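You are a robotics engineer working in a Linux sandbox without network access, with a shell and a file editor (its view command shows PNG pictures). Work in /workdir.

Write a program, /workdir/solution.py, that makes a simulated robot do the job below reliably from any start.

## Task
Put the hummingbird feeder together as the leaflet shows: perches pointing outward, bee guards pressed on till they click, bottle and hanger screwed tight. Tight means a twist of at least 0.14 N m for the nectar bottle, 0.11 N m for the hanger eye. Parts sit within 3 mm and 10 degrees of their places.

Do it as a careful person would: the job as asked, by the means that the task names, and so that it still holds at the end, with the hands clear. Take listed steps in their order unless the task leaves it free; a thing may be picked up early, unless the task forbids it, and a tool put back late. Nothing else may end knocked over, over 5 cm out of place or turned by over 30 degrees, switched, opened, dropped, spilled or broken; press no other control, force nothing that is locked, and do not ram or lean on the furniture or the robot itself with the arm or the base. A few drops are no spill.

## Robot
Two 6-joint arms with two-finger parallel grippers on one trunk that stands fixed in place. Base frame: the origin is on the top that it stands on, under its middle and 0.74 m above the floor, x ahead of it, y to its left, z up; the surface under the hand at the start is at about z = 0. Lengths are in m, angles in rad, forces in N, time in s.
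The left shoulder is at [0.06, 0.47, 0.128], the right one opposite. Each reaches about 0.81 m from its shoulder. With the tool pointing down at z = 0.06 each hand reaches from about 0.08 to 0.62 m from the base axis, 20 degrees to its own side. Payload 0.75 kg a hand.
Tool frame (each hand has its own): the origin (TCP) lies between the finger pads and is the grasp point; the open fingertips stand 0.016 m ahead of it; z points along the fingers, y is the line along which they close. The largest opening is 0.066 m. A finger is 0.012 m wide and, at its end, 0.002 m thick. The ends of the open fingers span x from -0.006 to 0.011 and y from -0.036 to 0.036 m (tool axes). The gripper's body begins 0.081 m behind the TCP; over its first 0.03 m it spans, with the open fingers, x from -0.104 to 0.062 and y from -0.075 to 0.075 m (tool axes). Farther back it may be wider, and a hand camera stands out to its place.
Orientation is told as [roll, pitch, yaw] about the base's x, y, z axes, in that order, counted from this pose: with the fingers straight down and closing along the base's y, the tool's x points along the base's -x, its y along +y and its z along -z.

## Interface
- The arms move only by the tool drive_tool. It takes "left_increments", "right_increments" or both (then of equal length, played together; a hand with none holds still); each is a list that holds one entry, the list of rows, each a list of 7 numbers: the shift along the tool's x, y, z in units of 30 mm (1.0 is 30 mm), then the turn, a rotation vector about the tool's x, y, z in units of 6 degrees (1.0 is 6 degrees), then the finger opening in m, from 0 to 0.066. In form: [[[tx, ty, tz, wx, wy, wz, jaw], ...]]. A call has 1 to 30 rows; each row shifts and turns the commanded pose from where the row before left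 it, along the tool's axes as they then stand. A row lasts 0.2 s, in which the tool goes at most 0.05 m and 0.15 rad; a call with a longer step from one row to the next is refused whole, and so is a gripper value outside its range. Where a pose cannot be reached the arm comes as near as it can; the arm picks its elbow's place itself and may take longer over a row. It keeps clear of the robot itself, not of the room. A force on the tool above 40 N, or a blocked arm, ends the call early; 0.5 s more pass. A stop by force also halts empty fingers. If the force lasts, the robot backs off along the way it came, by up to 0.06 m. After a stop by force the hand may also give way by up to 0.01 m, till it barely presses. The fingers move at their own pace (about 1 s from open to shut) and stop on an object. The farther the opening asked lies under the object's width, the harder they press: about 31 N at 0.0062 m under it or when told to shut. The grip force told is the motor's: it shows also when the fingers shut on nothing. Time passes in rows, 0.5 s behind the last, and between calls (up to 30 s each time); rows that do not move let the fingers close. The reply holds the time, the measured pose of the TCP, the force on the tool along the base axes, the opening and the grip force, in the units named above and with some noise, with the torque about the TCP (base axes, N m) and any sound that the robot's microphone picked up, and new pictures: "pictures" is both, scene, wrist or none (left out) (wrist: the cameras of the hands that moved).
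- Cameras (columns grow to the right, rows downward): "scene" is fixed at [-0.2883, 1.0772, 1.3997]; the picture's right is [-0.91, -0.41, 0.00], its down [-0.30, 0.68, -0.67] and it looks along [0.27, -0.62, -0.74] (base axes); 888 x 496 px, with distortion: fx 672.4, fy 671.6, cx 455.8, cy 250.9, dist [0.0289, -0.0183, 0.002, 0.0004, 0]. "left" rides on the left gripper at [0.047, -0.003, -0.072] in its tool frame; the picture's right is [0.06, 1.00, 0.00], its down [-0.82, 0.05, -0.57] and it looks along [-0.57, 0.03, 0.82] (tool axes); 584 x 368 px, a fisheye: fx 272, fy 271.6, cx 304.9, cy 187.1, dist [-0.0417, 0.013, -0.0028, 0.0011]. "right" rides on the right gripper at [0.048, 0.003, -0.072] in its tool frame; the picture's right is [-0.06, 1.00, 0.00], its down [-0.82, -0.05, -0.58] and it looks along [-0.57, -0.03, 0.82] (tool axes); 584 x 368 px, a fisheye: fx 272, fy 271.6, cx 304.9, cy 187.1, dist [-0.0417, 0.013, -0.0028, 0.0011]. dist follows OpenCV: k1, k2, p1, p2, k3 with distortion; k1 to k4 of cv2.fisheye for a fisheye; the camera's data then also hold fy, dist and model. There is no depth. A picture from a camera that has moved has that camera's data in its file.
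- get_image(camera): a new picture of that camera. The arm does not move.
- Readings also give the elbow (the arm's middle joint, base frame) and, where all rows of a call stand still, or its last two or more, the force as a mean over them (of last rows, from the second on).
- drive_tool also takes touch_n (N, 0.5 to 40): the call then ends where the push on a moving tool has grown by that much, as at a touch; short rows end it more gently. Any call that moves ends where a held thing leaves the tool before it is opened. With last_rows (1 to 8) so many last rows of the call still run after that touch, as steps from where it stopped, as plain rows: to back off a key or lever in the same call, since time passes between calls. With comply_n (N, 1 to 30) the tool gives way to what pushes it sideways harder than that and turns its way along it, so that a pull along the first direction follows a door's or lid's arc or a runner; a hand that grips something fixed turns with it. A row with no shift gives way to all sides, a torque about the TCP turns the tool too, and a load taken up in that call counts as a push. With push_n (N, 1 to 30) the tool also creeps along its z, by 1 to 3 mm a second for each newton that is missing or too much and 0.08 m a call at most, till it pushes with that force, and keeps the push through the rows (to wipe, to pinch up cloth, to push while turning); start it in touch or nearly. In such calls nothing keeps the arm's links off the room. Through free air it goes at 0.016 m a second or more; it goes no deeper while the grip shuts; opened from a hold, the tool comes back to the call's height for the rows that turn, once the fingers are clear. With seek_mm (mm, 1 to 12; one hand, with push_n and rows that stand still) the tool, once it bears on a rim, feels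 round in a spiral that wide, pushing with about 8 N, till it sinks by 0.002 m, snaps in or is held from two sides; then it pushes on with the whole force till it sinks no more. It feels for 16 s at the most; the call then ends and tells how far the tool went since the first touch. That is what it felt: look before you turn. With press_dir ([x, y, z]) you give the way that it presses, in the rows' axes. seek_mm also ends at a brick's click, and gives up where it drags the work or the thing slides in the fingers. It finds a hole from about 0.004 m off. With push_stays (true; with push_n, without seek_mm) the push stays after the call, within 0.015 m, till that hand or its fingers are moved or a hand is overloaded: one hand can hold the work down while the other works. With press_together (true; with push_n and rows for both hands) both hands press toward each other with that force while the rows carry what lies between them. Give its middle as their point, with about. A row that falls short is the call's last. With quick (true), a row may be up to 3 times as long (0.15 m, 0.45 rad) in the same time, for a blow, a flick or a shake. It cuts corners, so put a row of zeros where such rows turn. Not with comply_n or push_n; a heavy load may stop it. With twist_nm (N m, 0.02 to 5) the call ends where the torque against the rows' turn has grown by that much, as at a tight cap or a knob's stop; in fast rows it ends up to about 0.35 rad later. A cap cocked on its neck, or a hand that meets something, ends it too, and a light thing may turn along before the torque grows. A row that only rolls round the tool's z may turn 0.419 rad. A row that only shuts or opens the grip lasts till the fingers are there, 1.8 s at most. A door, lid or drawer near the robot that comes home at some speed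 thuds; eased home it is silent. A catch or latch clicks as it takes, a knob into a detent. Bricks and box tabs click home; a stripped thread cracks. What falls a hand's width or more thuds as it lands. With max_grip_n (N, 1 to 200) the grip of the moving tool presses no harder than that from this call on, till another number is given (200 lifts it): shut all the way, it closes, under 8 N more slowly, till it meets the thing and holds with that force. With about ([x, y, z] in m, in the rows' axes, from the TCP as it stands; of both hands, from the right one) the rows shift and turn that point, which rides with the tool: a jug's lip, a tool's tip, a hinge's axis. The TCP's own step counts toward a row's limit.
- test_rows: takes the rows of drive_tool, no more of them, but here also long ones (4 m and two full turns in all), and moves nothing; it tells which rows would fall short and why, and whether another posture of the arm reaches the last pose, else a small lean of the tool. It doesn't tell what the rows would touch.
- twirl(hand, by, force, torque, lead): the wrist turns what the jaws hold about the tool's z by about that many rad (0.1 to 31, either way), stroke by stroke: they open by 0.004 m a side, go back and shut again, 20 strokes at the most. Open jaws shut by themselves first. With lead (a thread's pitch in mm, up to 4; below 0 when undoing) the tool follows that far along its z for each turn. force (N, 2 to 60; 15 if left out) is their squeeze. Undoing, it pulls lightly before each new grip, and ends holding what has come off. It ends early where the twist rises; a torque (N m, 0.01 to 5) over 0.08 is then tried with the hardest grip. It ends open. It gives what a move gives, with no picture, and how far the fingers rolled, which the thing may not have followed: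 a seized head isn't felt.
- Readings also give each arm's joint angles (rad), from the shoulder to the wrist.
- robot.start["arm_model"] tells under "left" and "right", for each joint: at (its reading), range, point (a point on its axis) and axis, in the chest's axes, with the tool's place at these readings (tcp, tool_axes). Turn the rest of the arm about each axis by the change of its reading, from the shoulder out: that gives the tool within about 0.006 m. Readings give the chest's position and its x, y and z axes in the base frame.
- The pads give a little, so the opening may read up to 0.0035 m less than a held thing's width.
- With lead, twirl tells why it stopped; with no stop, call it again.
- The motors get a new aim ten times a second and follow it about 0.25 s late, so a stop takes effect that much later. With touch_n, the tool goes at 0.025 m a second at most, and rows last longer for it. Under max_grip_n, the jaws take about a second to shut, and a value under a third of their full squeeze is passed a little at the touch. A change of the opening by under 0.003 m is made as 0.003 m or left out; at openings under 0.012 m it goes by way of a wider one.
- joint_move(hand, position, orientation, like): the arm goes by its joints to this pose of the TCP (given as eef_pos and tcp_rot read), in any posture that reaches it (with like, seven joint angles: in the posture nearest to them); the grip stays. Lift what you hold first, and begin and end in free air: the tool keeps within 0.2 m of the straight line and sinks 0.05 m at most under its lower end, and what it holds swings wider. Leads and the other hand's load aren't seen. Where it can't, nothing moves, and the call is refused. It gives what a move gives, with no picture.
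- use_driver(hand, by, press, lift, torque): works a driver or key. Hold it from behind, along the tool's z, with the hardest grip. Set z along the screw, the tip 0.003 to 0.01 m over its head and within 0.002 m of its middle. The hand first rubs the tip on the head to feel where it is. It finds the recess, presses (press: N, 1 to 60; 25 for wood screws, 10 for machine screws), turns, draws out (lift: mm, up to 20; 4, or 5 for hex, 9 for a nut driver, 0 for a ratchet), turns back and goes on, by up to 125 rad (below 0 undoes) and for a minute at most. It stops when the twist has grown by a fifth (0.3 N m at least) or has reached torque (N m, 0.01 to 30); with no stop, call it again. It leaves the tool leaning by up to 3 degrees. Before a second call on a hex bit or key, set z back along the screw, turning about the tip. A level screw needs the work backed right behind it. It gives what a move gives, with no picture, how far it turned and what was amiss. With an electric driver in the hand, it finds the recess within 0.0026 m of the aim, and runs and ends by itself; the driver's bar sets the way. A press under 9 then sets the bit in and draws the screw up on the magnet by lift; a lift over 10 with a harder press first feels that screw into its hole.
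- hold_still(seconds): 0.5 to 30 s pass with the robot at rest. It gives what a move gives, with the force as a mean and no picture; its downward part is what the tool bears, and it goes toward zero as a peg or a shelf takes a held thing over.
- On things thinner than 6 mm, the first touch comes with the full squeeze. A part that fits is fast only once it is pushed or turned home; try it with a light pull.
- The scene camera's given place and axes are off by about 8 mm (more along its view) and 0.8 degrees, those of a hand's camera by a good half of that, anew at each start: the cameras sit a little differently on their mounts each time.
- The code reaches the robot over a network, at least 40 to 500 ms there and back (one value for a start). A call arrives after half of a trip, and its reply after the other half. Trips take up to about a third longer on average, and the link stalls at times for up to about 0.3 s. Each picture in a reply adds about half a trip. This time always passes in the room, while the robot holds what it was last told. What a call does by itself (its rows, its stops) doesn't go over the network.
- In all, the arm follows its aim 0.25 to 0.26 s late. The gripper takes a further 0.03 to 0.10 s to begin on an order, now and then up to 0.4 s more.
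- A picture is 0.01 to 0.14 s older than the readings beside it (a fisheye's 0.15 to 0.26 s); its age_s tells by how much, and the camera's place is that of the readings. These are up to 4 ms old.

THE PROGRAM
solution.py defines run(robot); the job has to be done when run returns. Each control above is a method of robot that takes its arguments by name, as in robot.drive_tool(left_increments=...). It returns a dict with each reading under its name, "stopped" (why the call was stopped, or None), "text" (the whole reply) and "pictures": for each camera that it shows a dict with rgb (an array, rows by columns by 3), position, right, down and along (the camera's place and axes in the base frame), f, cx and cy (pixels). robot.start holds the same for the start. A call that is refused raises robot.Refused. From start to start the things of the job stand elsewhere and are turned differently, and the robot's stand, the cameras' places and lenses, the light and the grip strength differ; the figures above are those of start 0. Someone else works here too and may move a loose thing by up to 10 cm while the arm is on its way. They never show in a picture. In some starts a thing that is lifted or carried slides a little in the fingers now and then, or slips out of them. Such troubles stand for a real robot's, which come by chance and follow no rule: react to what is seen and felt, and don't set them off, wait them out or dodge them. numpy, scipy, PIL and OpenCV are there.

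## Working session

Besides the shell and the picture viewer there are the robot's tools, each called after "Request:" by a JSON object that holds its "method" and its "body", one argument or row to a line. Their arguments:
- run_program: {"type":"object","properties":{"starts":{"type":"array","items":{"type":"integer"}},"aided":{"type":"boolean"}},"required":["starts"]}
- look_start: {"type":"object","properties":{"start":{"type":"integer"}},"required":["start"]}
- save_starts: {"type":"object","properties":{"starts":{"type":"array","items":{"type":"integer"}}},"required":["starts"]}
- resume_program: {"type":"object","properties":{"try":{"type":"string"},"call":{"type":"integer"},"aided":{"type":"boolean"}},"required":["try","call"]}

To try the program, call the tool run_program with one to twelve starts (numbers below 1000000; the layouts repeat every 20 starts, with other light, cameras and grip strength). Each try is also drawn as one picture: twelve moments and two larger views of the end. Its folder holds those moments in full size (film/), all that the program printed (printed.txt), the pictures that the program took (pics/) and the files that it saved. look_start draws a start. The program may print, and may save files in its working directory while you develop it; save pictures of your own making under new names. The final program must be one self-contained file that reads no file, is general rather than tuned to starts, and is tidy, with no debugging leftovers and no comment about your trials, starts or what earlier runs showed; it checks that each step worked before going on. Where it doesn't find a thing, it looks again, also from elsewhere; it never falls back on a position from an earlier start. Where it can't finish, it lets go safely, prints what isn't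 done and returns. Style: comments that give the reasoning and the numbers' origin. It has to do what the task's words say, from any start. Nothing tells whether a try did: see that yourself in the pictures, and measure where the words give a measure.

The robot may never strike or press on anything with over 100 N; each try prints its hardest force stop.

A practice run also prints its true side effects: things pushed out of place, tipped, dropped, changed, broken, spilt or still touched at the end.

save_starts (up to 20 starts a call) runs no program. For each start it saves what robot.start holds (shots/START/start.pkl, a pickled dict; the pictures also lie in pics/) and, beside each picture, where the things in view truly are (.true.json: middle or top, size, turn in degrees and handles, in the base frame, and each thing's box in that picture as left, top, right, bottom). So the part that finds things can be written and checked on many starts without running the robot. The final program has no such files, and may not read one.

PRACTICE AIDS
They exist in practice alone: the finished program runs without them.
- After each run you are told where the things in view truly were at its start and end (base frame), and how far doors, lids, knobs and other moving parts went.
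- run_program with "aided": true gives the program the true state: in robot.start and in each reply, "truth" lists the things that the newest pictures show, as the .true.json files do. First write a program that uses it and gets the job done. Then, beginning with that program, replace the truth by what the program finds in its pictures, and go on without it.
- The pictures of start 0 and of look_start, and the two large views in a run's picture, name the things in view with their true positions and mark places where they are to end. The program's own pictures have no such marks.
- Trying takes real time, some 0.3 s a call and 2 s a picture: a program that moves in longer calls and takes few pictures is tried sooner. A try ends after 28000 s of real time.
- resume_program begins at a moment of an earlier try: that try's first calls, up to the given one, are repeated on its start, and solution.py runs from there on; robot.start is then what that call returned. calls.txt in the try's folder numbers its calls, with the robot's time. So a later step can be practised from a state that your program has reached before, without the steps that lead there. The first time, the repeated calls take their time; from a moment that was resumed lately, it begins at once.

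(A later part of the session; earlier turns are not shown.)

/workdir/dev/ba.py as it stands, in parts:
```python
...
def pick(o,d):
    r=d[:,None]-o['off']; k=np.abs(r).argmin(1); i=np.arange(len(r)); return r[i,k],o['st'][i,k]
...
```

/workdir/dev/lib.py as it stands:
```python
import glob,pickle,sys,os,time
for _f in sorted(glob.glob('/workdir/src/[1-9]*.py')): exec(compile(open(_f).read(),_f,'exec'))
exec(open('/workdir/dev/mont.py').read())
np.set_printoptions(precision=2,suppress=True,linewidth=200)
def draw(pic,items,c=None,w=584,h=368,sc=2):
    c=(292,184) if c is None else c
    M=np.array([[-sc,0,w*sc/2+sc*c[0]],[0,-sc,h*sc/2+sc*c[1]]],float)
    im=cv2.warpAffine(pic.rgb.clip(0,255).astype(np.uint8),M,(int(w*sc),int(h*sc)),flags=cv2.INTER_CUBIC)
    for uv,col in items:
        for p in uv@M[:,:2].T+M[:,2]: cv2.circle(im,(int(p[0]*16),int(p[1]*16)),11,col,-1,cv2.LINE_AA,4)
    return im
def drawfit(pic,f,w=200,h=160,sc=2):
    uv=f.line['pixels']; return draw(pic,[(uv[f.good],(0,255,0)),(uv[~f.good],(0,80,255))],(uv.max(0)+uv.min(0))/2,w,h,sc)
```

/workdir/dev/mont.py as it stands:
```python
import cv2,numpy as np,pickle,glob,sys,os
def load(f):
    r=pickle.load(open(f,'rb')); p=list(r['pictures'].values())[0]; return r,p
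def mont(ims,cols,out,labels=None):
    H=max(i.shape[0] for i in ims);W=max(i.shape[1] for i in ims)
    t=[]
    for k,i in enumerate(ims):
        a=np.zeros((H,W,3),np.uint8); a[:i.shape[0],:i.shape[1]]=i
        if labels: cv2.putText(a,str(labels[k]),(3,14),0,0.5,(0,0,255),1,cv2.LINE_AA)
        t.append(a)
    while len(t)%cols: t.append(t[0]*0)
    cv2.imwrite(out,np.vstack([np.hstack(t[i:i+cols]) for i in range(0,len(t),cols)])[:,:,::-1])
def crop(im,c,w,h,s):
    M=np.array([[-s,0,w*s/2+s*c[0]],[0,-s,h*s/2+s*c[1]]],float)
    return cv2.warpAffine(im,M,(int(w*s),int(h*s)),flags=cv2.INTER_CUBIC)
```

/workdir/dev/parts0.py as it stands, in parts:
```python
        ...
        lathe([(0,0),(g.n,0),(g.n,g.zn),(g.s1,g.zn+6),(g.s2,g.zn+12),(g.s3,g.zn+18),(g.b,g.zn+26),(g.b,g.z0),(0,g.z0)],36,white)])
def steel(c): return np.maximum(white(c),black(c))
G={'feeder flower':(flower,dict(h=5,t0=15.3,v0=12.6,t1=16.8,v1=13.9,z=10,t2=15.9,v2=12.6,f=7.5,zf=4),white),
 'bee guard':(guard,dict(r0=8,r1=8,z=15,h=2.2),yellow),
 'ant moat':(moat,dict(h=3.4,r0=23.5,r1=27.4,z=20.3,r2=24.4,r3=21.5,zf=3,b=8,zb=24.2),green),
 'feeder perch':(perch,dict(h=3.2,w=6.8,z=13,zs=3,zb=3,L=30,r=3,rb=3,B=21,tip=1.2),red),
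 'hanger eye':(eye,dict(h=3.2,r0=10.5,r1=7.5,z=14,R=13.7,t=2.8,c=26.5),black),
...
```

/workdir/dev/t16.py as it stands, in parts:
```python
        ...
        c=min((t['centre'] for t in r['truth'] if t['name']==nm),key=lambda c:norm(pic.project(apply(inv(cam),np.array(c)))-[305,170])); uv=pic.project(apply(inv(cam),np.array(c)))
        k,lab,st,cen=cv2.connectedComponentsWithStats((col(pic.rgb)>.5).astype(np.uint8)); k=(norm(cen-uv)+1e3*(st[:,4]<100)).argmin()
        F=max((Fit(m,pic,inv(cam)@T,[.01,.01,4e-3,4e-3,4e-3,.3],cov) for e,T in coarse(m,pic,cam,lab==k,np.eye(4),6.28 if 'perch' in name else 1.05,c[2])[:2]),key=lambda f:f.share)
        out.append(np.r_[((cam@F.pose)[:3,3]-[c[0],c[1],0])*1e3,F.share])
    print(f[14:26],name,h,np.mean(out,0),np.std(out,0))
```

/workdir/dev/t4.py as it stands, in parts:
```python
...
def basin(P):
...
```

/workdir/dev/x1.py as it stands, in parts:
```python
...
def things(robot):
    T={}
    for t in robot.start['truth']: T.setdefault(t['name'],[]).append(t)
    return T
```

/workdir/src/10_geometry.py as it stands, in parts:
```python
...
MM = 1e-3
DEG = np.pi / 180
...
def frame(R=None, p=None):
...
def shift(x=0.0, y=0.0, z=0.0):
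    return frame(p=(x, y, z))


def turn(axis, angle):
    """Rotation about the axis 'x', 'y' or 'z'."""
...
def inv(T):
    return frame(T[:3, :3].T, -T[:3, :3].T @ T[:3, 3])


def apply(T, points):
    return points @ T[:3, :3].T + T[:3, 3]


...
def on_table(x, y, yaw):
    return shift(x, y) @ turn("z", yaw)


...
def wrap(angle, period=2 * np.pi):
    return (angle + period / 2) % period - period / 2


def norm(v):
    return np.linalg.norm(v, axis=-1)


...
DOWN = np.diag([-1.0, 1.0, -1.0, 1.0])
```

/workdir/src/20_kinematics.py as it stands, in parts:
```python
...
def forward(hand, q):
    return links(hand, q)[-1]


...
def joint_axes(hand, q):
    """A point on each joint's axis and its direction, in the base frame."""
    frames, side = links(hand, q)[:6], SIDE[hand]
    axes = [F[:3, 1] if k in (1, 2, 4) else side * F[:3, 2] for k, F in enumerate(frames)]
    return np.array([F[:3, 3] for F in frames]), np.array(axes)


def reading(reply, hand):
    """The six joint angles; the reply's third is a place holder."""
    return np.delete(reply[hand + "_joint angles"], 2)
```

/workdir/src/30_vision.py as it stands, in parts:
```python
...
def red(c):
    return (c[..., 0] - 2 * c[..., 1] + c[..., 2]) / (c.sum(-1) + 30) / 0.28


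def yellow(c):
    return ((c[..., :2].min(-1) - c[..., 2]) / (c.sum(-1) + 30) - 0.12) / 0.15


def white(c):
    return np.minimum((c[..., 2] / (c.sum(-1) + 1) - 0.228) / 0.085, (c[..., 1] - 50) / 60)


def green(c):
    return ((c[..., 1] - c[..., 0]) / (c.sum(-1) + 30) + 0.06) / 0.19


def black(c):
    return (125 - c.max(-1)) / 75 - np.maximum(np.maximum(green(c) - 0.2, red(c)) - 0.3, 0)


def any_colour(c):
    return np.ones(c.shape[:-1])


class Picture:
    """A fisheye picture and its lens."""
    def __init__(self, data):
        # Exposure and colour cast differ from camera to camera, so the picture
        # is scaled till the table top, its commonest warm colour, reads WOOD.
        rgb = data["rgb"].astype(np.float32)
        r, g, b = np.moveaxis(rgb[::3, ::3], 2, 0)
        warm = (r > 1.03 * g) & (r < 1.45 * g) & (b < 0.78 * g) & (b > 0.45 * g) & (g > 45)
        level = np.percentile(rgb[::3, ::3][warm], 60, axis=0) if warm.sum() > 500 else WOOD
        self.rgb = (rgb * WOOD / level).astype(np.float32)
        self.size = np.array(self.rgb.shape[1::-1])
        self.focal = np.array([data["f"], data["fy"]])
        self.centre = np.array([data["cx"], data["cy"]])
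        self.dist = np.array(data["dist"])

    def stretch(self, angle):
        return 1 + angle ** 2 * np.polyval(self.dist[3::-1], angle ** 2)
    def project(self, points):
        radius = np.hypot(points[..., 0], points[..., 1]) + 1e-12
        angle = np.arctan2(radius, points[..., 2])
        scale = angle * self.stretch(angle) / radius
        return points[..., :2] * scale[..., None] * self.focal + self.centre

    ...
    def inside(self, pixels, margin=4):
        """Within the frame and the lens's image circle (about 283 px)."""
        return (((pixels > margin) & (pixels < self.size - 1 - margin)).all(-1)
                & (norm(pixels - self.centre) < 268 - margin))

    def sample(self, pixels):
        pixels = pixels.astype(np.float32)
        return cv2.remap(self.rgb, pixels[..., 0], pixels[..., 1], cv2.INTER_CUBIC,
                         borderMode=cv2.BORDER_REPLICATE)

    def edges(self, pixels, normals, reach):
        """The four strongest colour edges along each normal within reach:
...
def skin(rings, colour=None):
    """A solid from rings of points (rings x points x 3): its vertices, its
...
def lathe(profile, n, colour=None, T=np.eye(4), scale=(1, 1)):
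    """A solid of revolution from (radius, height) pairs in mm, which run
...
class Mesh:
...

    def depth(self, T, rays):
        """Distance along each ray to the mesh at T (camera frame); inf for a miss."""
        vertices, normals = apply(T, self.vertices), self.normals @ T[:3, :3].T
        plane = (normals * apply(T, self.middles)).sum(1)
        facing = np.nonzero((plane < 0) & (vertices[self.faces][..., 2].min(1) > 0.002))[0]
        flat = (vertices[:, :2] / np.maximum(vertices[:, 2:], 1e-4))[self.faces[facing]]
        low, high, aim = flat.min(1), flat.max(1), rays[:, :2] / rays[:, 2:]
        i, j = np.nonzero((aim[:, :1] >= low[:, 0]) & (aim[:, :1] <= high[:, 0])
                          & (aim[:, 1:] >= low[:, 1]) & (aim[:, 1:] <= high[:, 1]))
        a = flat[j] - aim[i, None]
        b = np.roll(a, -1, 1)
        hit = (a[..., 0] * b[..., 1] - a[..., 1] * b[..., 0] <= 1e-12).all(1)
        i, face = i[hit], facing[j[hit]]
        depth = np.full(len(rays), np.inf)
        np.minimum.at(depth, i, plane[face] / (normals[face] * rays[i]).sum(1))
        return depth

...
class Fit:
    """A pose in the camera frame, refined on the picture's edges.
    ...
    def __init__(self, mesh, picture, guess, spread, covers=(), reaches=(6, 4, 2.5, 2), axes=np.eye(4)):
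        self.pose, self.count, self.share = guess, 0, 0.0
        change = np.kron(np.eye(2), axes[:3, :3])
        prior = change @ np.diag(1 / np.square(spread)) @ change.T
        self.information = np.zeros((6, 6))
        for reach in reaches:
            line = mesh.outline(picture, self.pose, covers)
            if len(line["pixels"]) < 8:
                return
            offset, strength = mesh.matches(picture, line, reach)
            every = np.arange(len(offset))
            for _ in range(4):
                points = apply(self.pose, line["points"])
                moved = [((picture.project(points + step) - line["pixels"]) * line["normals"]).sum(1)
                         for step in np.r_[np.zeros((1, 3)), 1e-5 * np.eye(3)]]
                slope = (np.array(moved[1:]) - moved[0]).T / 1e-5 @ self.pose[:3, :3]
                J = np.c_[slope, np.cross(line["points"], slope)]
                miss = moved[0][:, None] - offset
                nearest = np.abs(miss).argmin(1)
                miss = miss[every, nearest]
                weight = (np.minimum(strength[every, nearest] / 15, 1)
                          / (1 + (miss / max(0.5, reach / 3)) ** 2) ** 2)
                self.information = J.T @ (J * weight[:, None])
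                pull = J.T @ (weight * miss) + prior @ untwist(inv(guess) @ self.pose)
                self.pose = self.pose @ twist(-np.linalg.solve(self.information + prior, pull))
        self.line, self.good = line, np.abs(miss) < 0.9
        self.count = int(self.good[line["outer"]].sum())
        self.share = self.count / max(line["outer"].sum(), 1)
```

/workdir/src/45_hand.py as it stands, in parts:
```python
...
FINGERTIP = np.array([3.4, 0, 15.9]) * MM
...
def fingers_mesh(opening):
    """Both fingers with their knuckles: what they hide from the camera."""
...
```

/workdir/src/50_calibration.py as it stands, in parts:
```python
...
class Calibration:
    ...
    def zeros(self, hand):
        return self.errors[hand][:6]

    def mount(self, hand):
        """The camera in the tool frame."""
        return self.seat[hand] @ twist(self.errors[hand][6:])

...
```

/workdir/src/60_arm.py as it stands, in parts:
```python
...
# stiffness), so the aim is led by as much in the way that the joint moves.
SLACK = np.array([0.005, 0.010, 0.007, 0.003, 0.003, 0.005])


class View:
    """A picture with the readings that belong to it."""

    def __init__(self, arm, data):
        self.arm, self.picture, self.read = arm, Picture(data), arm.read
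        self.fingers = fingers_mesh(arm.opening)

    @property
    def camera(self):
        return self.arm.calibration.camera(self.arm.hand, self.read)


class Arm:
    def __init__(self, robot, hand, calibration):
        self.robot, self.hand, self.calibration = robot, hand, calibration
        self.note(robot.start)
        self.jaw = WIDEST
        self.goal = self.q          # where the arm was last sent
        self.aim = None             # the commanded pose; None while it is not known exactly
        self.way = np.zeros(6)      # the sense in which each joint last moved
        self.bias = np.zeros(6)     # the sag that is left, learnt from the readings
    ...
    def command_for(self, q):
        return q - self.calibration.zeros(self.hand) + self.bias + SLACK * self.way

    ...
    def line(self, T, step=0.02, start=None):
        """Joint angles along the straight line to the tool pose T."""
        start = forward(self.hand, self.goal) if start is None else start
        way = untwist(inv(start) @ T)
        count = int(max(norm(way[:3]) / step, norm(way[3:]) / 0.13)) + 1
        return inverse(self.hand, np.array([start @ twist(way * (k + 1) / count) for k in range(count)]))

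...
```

View /workdir/pics/a.png

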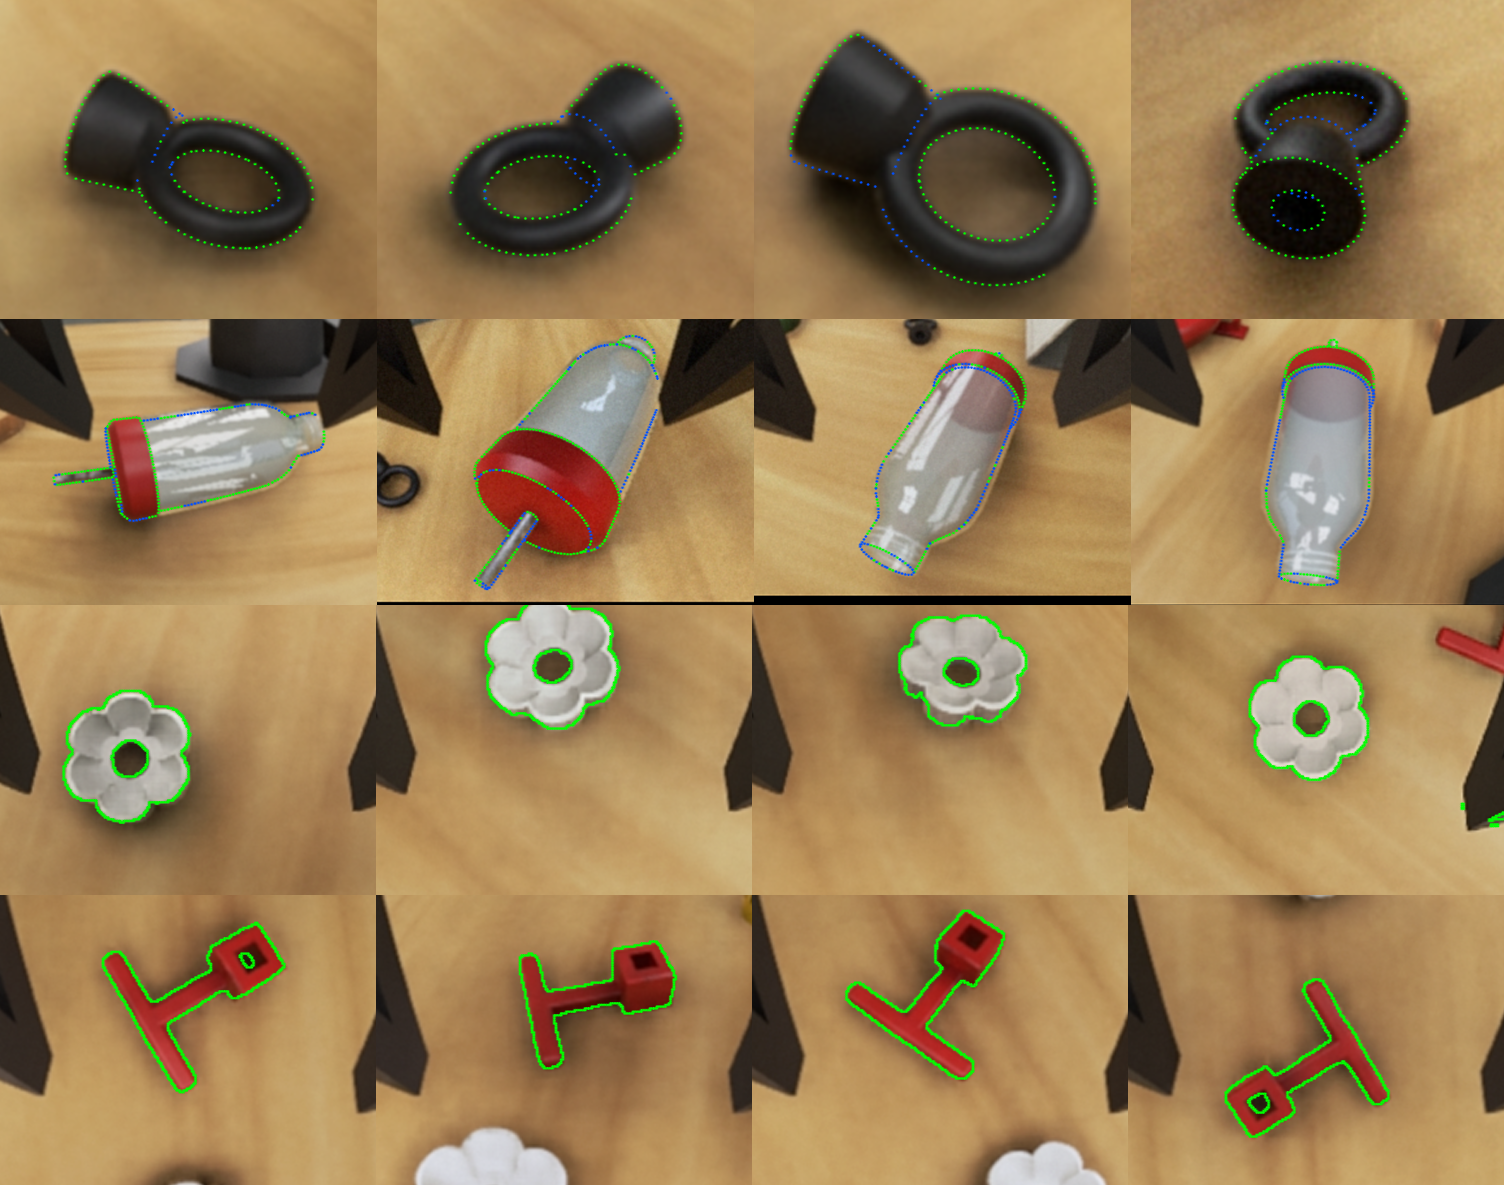

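```bash
cd /workdir; sed -i 's/k=(norm(cen-uv)+1e3\*(st\[:,4\]<100)).argmin()/k=(norm(cen-uv)+1e3*(st[:,4]<300)+1e3*(st[:,4]>9000)).argmin(); hh=h/; s/name,h,np.mean/name,hh,c,np.mean/' dev/t16.py; python3 dev/t16.py; python3 - <<'E'
exec(open('/workdir/dev/lib.py').read())
D=pickle.load(open(f'/workdir/runs/008_start4/data.pkl','rb')); print(np.array(list(D['errors'].values()))*1e3)
E
```

```text
008_start12/ feeder flower left [0.164, 0.151, 0.005] [ 4.27 -2.69 -0.02  0.89] [0.62 0.27 0.49 0.11]
008_start14/ feeder flower left [0.281, 0.192, 0.005] [ 1.58  1.49 -0.38  0.91] [0.2  0.33 0.23 0.12]
008_start18/ feeder flower left [0.38, 0.308, 0.005] [ 7.92 -3.1   0.7   0.91] [0.32 0.18 0.3  0.11]
008_start4/d feeder flower left [0.345, 0.203, 0.005] [ 7.35 -8.77  4.09  0.93] [0.48 0.85 0.38 0.08]
008_start12/ feeder perch left [0.133, 0.087, 0.007] [  8.18 -14.89   0.17   0.98] [0.46 0.42 0.39 0.03]
008_start14/ feeder perch left [0.346, 0.299, 0.007] [10.68 10.78 -0.38  0.97] [0.22 0.28 0.34 0.03]
008_start18/ feeder perch left [0.304, 0.201, 0.007] [ 14.62 -14.74  -0.04   0.93] [0.53 0.39 0.2  0.05]
008_start4/d feeder perch left [0.169, 0.119, 0.007] [  4.28 -20.96   1.43   0.95] [ 6.22 38.51  1.08  0.05]
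[[  9.16 -11.43  10.11  54.94 -79.82  25.09   0.08  -0.39   1.28   1.49   3.7    1.98]
 [-33.68 -12.65  16.57   4.42  30.65 -34.02  -1.66   1.88  -6.39 -13.85  -1.59  -1.46]]
```

```bash
cd /workdir
cat > src/40_models.py <<'E'


# ---------------------------------------------------------------------------
# The parts. Their sizes, in mm, were measured by fitting these shapes to
# close pictures. Each part's origin is the middle of its underside as it
# sits in the feeder, with z upward; a perch points along its x.
# ---------------------------------------------------------------------------

SPOKES = [turn("z", k * np.pi / 2) for k in range(4)]
PORT, PORT_TOP = 46 * MM, 40 * MM
PEG, PEG_TOP = 79 * MM, 17.2 * MM
COLLAR_TOP = 46 * MM
CAP_TOP, STUD_TOP = 130 * MM, 163.7 * MM       # on the bottle, from its mouth


def basin_solids():
    solids = [lathe([(0, 0), (53, 0), (57, 3), (60, 7), (63, 11), (65.7, 15), (66.6, 19), (66.4, 22.5),
                     (65.2, 25.5), (63.9, 28), (19.45, 28), (19.45, 46), (16.55, 46), (16.55, 24.7),
                     (0, 24.7)], 64, red)]
    for spoke in SPOKES:
        solids += [
            lathe([(5.5, 28.01), (4.55, 28.01), (4.55, 38.8), (3, 40), (1.85, 40), (1.85, 28), (0, 28)],
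                  16, red, spoke @ shift(PORT)),
            lathe([(3.9, 4.51), (2.9, 4.51), (2.9, 15.1), (1.9, 17.2), (0, 17.2)], 4, red, spoke @ shift(PEG)),
            lathe([(0, 0), (1, 0), (1, 4.5), (0, 4.5)], 4, red, spoke @ shift(63.9 * MM), (23.9, 7.8))]
    return solids


def flower_solids():
    angle = np.arange(48) * np.pi / 24
    off = wrap(angle, np.pi / 3)

    def ring(tip, notch, z):
        """Six round petals with these radii at their tips and between them."""
        middle = (tip ** 2 - notch ** 2) / (2 * tip - np.sqrt(3) * notch)
        radius = middle * np.cos(off) + np.sqrt((tip - middle) ** 2 - (middle * np.sin(off)) ** 2)
        return np.c_[radius * np.cos(angle), radius * np.sin(angle), np.full(48, z)] * MM

    return [skin(np.array([ring(*size) for size in (
        (5.05, 5.05, 0), (15.8, 12.6, 0), (17.3, 14.1, 10.2), (16.3, 12.5, 10.2),
        (7.4, 7.4, 5.2), (5.05, 5.05, 5.2), (5.05, 5.05, 0))]), white)]


def perch_solids():
    return [lathe([(3.3, 0), (7, 0), (7, 12.5), (3.3, 12.5), (3.3, 0)], 4, red),
            lathe([(0, 5), (3.1, 5), (3.1, 30), (0, 30)], 12, red, shift(z=2.7 * MM) @ turn("y", np.pi / 2)),
            lathe([(0, -20.85), (1.9, -20.85), (3.05, -19.7), (3.05, 19.7), (1.9, 20.85), (0, 20.85)],
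                  12, red, shift(30.05 * MM, 0, 2.7 * MM) @ turn("x", np.pi / 2))]


def bottle_solids():
    return [lathe([(0, 112), (28.3, 112), (28.4, 126.3), (24.6, 130), (0, 130)], 48, red),
            lathe([(0, 130), (2.8, 130), (2.8, 163.7), (0, 163.7)], 12, steel),
            lathe([(0, 0), (13.2, 0), (13.2, 17.2), (16.8, 23.2), (21.5, 29.2), (24, 35.2), (25.7, 43.2),
                   (25.7, 112), (0, 112)], 36, white)]


def eye_solids():
    angle = np.arange(13) * np.pi / 6
    return [lathe([(0, 8), (4.2, 8), (4.2, 0), (10.55, 0), (7.7, 14.8), (0, 14.8)], 32, black),
            lathe(np.c_[13.05 + 3.05 * np.cos(angle), 3.05 * np.sin(angle)], 36, black,
                  shift(z=26.6 * MM) @ turn("x", np.pi / 2))]


class Grips:
    """Ways to hold a part: the tool's pose in the part's frame, the width
    between the fingers there, and a cost that prefers the plain ways."""

    def __init__(self):
        self.tool, self.width, self.cost = np.zeros((0, 4, 4)), np.zeros(0), np.zeros(0)

    def add(self, height, width, yaws, tilts, depth=2.5, cost=0.0):
        """Fingers across the part's z axis at that height, their ends depth
        past it; the hand leans by each of the tilts (degrees) from above."""
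        tool = [shift(z=height * MM) @ turn("z", yaw * DEG) @ turn("y", tilt * DEG) @ DOWN
                @ frame(p=[0, 0, depth * MM] - FINGERTIP) for yaw in yaws for tilt in tilts]
        self.tool = np.r_[self.tool, tool]
        self.width = np.r_[self.width, np.full(len(tool), width * MM)]
        self.cost = np.r_[self.cost, [cost + min(abs(tilt) / 30, 1.5) ** 2 for _ in yaws for tilt in tilts]]
        return self


class Kind:
    """One sort of part. hull lists upright cylinders (x, y, radius, bottom,
    top) that enclose it, period is the turn about z after which it looks the
    same (0: any), and rests are the poses in which it can lie on the table,
    the usual one first."""

    def __init__(self, name, count, solids, hull, period, grips=None, rests=(np.eye(4),)):
        self.name, self.count, self.period, self.grips, self.rests = name, count, period, grips, rests
        self.mesh, self.colour = Mesh(solids), solids[0][3]
        self.hull = np.array(hull, float) * MM
        self.cloud, self.cloud_solid = self.mesh.scatter(400)


def lying(height, tilt, spin=0):
    """A rest with the origin at that height (mm) and z tilted toward x (degrees)."""
    return shift(z=height * MM) @ turn("y", tilt * DEG) @ turn("z", spin * DEG)


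LEANS = range(-50, 51, 10)
ROUND = range(0, 360, 15)

BASIN = Kind("basin", 1, basin_solids(),
             [(0, 0, 66.6, 0, 25), (0, 0, 64.5, 25, 28), (0, 0, 19.5, 28, 46)]
             + [(*(spoke[:2, 0] * r), radius, low, high) for spoke in SPOKES
                for r, radius, low, high in ((46, 4.6, 28, 40), (79, 4.1, 4.5, 17.2), (79, 11.5, 0, 4.5))],
             np.pi / 2, Grips().add(41, 38.9, ROUND, LEANS, depth=4))
FLOWER = Kind("flower", 4, flower_solids(), [(0, 0, 17.3, 0, 10.2)], np.pi / 3,
              Grips().add(5, 32, range(0, 360, 60), LEANS).add(6.5, 32, range(0, 360, 60), LEANS, cost=0.3))
GUARD = Kind("bee guard", 4, [lathe([(0, 0), (7.7, 0), (7.55, 15.25), (2.16, 15.25), (2.16, 8), (0, 8)], 32, yellow)],
             [(0, 0, 7.8, 0, 15.3)], 0, Grips().add(10, 15.3, ROUND, LEANS))
PERCH = Kind("perch", 4, perch_solids(),
             [(0, 0, 9, 0, 12.7), (13, 0, 4, 0, 6), (21, 0, 4, 0, 6)]
             + [(30, y, 4.5, 0, 6) for y in (-18, -9, 0, 9, 18)],
             2 * np.pi, Grips().add(7, 14, (0, 180), LEANS))
BOTTLE = Kind("nectar bottle", 1, bottle_solids(),
              [(0, 0, 29, 30, 130), (0, 0, 23, 18, 30), (0, 0, 16, 0, 18), (0, 0, 3, 130, 164)], 0,
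              Grips().add(95, 55.4, ROUND, range(-65, 66, 5), depth=10), [lying(25.3, 88.5)])
MOAT = Kind("ant moat", 1, [lathe([(3.4, 0), (24.1, 0), (27.4, 20.2), (24.3, 20.2), (22.4, 4.4), (8.1, 4.4),
                                   (8.1, 24.3), (3.4, 24.3), (3.4, 0)], 48, green)],
            [(0, 0, 27.4, 0, 20.2), (0, 0, 8.1, 20.2, 24.3)], 0, Grips().add(14, 54, ROUND, LEANS))
EYE = Kind("hanger eye", 1, eye_solids(),
           [(0, 0, 10.6, 0, 14.8)] + [(x, 0, 4.5, 14, 40) for x in (-12, -4, 4, 12)], np.pi,
           Grips().add(26.6, 32.2, (90, 270), range(-120, 121, 5), depth=1.5),
           [lying(10.4, 100, 90), np.eye(4)])
BLOCK = Kind("drying block", 1, [lathe([(16, 0), (36, 0), (36, 21), (16, 21), (16, 0)], 48, any_colour)],
             [(0, 0, 36, 0, 21)], 0)
KINDS = (BASIN, BOTTLE, MOAT, PERCH, FLOWER, GUARD, EYE, BLOCK)
E
python3 - <<'E'
s=open('/workdir/src/30_vision.py').read()
s=s.replace('''def any_colour(c):''','''def steel(c):
    return np.maximum(white(c), black(c))


def any_colour(c):''')
s=s.replace('''    def depth(self, T, rays):''','''    def scatter(self, count):
        """Points spread evenly over the surface, and the solid of each."""
        a, b, c, d = self.vertices[self.faces].transpose(1, 0, 2)
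        area = norm(np.cross(c - a, d - b))
        dice = np.random.default_rng(0)
        k = dice.choice(len(area), count, p=area / area.sum())
        u, v = dice.random((2, count, 1))
        return (1 - v) * ((1 - u) * a[k] + u * b[k]) + v * ((1 - u) * d[k] + u * c[k]), self.solid_of[k]

    def depth(self, T, rays):''')
s=s.replace('''    def sample(self, pixels):''','''    def pick(self, layer, pixels):
        """The values of a picture-sized array at the nearest pixels."""
        column, row = np.moveaxis(np.clip(np.round(pixels), 0, self.size - 1).astype(int), -1, 0)
        return layer[row, column]

    def mask(self, colour):
        if colour not in self.masks:
            self.masks[colour] = colour(cv2.GaussianBlur(self.rgb, (0, 0), 0.7)) > 0.5
        return self.masks[colour]

    def sample(self, pixels):''')
s=s.replace('''        self.dist = np.array(data["dist"])
''','''        self.dist = np.array(data["dist"])
        self.masks = {}
''')
s=s.replace('''def any_colour(c):''','''def wood(c):
    """The table top, also in shadow."""
    return 1 - np.max([red(c), yellow(c), white(c), green(c), black(c)], 0)


def shade(c):
    """Wood in deep shadow, as in the drying block's hole."""
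    return np.minimum((155 - c[..., 1]) / 90, (c[..., 0] - c[..., 2]) / (c.sum(-1) + 30) / 0.2) - np.maximum(
        np.maximum(red(c), yellow(c)) - 0.45, 0) * 3


def any_colour(c):''')
open('/workdir/src/30_vision.py','w').write(s)
s=open('/workdir/src/60_arm.py').read()
a=s.index('class View'); b=s.index('class Arm')
s=s[:a]+s[b:]
s=s.replace('''        return q - self.calibration.zeros(self.hand) + self.bias + SLACK * self.way''','''        # The sag grows with the levers of the wrist and of the hand.
        points, axes = joint_axes(self.hand, q)
        wrist, hand = (np.cross(axes, point - points)[:, 2]
                       for point in (points[4], apply(forward(self.hand, q), HAND_WEIGHT)))
        sag = WRIST_SAG * wrist + HAND_SAG * hand
        return q - self.calibration.zeros(self.hand) + sag + self.bias + SLACK * self.way''')
s=s.replace('''SLACK = np.array([0.005, 0.010, 0.007, 0.003, 0.003, 0.005])
''','''SLACK = np.array([0.0045, 0.012, 0.007, 0.002, 0.003, 0.004])
# How far each joint sags (rad) per metre of lever; fitted to the readings.
WRIST_SAG = np.array([0, 0.04, 0.025, 0, 0, 0])
HAND_SAG = np.array([0, 0, 0, 0.116, 0.03, 0])
HAND_WEIGHT = np.array([-0.02, 0, -0.1])
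''')
open('/workdir/src/60_arm.py','w').write(s)
E
cat > src/55_view.py <<'E'


# ---------------------------------------------------------------------------
# Finding things in a picture.
# ---------------------------------------------------------------------------

# Standard deviations (base axes) for a thing that rests on the table. The
# height is left somewhat free, as the calibration is less good far from the basin.
ON_TABLE = np.r_[8 * MM, 8 * MM, 2 * MM, 0.008, 0.008, 0.3]
# The same before the calibration, when the camera may be off by 6 degrees.
UNCALIBRATED = np.r_[[20 * MM] * 3, 0.1, 0.1, 0.3]


class View:
    """A picture with the readings that belong to it."""

    def __init__(self, arm, data):
        self.hand, self.calibration = arm.hand, arm.calibration
        self.picture, self.read, self.fingers = Picture(data), arm.read, fingers_mesh(arm.opening)

    @property
    def camera(self):
        return self.calibration.camera(self.hand, self.read)

    @property
    def tool(self):
        return forward(self.hand, self.read + self.calibration.zeros(self.hand))

    def pixels(self, points):
        return self.picture.project(apply(inv(self.camera), points))

    def ground(self, pixels, height):
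        """Where the rays through these pixels meet that height."""
        camera = self.camera
        rays = self.picture.rays(pixels) @ camera[:3, :3].T
        return camera[:3, 3] + rays * ((height - camera[2, 3]) / np.minimum(rays[..., 2:], -0.05))

    def covers(self, things):
        """The fingers and these things as meshes in the camera frame."""
        to_camera = inv(self.camera)
        return ([(self.fingers, inv(self.calibration.mount(self.hand)))]
                + [(thing.kind.mesh, to_camera @ thing.pose) for thing in things])

    def sees(self, points, things=()):
        """Which points are in the picture and not hidden by fingers or things."""
        local = apply(inv(self.camera), points)
        seen = self.picture.inside(self.picture.project(local)) & (local[:, 2] > 0.02)
        for mesh, pose in self.covers(things):
            distance = norm(local[seen])
            seen[seen] = mesh.depth(pose, local[seen] / distance[:, None]) > distance
        return seen

    def fit(self, kind, guess, spread, things=(), axes=np.eye(4), **options):
        """Refine a pose given in the base frame; spread is told in those axes."""
        fit = Fit(kind.mesh, self.picture, inv(self.camera) @ guess, spread, self.covers(things),
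                  axes=inv(guess) @ axes, **options)
        fit.place = self.camera @ fit.pose
        return fit

    def agreement(self, kind, pixels):
        """Which of the kind's cloud points, seen at these pixels, have its colours."""
        agrees = np.zeros(pixels.shape[:-1], bool)
        for k, colour in enumerate(kind.mesh.colours):
            own = kind.cloud_solid == k
            agrees[..., own] = self.picture.pick(self.picture.mask(colour), pixels[..., own, :])
        return agrees

    def blobs(self, kind):
        """The boxes (middle, size) of patches that have the kind's colour and
        lie on the wood, unlike those printed on the leaflet."""
        mask = self.picture.mask(shade if kind is BLOCK else kind.colour)
        _, labels, stats, _ = cv2.connectedComponentsWithStats(mask.astype(np.uint8))
        for label, (left, top, width, height, area) in enumerate(stats):
            size = np.array([width, height])
            middle = (left, top) + (size - 1) / 2
            spot = self.ground(middle, 0.01)
            if label == 0 or area < 25 or not (-0.05 < spot[0] < 0.75 and abs(spot[1]) < 0.75):
                continue
            rim = middle + (size / 2 + 4) * [(np.cos(a), np.sin(a)) for a in np.arange(24) * np.pi / 12] * 1.2
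            if self.picture.pick(self.picture.mask(wood), rim).mean() > 0.4:
                yield middle, size

    def locate(self, kind, blob, rests, spread=ON_TABLE, things=()):
        """The best fit of the kind to a blob, or None: each rest is tried at
        every yaw with its box on the blob's, and the best few are refined."""
        middle, size = blob
        shown = np.array([colour is kind.colour for colour in kind.mesh.colours])[kind.cloud_solid]
        if kind is BLOCK:
            shown = (norm(kind.cloud[:, :2]) < 20 * MM) & (kind.cloud[:, 2] > 17 * MM)
        guesses = []
        for rest in rests:
            height = apply(rest, kind.cloud[shown])[:, 2].mean()
            spot = self.ground(middle, height)
            period = kind.period if abs(rest[2, 2]) > 0.99 else 2 * np.pi
            poses = np.array([on_table(*spot[:2], yaw) @ rest for yaw in np.arange(0, period + 1e-3, 7.5 * DEG)])
            for _ in range(3):
                pixels = self.pixels(kind.cloud @ poses[:, :3, :3].transpose(0, 2, 1) + poses[:, None, :3, 3])
                low, high = pixels[:, shown].min(1), pixels[:, shown].max(1)
                poses[:, :3, 3] += spot - self.ground((low + high) / 2, height)
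            off = (np.abs(high - low - size) / (size + 6)).max(1)
            score = np.where(off < 0.3, self.agreement(kind, pixels).mean(1) - off, -1)
            guesses += [poses[k] for k in np.argsort(-score)[:2] if score[k] > 0.3]
        reach = np.clip(size.max() / 8, 3, 10)
        fits = [self.fit(kind, guess, spread, things, reaches=np.geomspace(reach, 2, 5)) for guess in guesses]
        return max(fits, key=lambda fit: fit.share + fit.inner / 2, default=None)
E
python3 - <<'E'
s=open('/workdir/src/30_vision.py').read()
s=s.replace('self.pose, self.count, self.share = guess, 0, 0.0','self.pose, self.count, self.share, self.inner = guess, 0, 0.0, 0.0')
s=s.replace('''        self.share = self.count / max(line["outer"].sum(), 1)
''','''        # The shares of the outer contour and of the inner lines that lie on edges.
        self.share = self.count / max(line["outer"].sum(), 1)
        self.inner = self.good[~line["outer"]].sum() / max((~line["outer"]).sum(), 1)
''')
open('/workdir/src/30_vision.py','w').write(s)
E
cat > dev/t18.py <<'E'
exec(open('/workdir/dev/lib.py').read())
NAMES={'feeder basin':BASIN,'nectar bottle':BOTTLE,'ant moat':MOAT,'feeder perch':PERCH,'feeder flower':FLOWER,'bee guard':GUARD,'hanger eye':EYE}
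class FA: pass
def mkview(cal,h,r): a=FA(); a.hand,a.calibration,a.read,a.opening=h,cal,reading(r,h),r[h+'_opening']; return View(a,r['pictures'][h])
if __name__=='__main__':
  res={}; bad=[]; t0=time.time(); n=0
  for f in sorted(glob.glob('/workdir/runs/008*/data.pkl')):
    D=pickle.load(open(f,'rb')); cal=Calibration.__new__(Calibration); cal.errors,cal.seat=D['errors'],D['seat']
    for nm,h,r in D['shots'][::3]:
        v=mkview(cal,h,r); n+=1
        for k in KINDS:
            for b in v.blobs(k):
                F=v.locate(k,b,k.rests[:1])
                if F is None or F.count<8: continue
                c=apply(F.place,k.cloud).mean(0); T=[t['centre'] for t in r['truth'] if NAMES.get(t['name'],BLOCK) is k]
                ok=min([norm(c[:2]-t[:2]) for t in T]+[1])<0.03 or (k is BLOCK and abs(c[0]-.33)<.02 and -.5<c[1]<-.3)
                res.setdefault((k.name,ok),[]).append(F.share)
                if (not ok and F.share>.45) or (ok and F.share<.6): bad.append((drawfit(v.picture,F,110,90,2.2),f'{k.name} {ok} {F.share:.2f}'))
  print((time.time()-t0)/n)
  for k in sorted(res): print(k,len(res[k]),np.percentile(res[k],[0,10,50,90,100]))
  print(len(bad)); bad=bad[::len(bad)//24+1]; mont([b[0] for b in bad],6,'pics/a.png',[b[1] for b in bad])
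E
python3 dev/t18.py
```

```text
Traceback (most recent call last):
  File "/workdir/dev/t18.py", line 1, in <module>
    exec(open('/workdir/dev/lib.py').read())
    ~~~~^^^^^^^^^^^^^^^^^^^^^^^^^^^^^^^^^^^^
  File "<string>", line 2, in <module>
  File "/workdir/src/40_models.py", line 108, in <module>
    np.pi / 2, Grips().add(41, 38.9, ROUND, LEANS, depth=4))
               ~~~~~~~~~~~^^^^^^^^^^^^^^^^^^^^^^^^^^^^^^^^^
  File "/workdir/src/40_models.py", line 76, in add
    @ frame(p=[0, 0, depth * MM] - FINGERTIP) for yaw in yaws for tilt in tilts]
                                   ^^^^^^^^^
NameError: name 'FINGERTIP' is not defined
```

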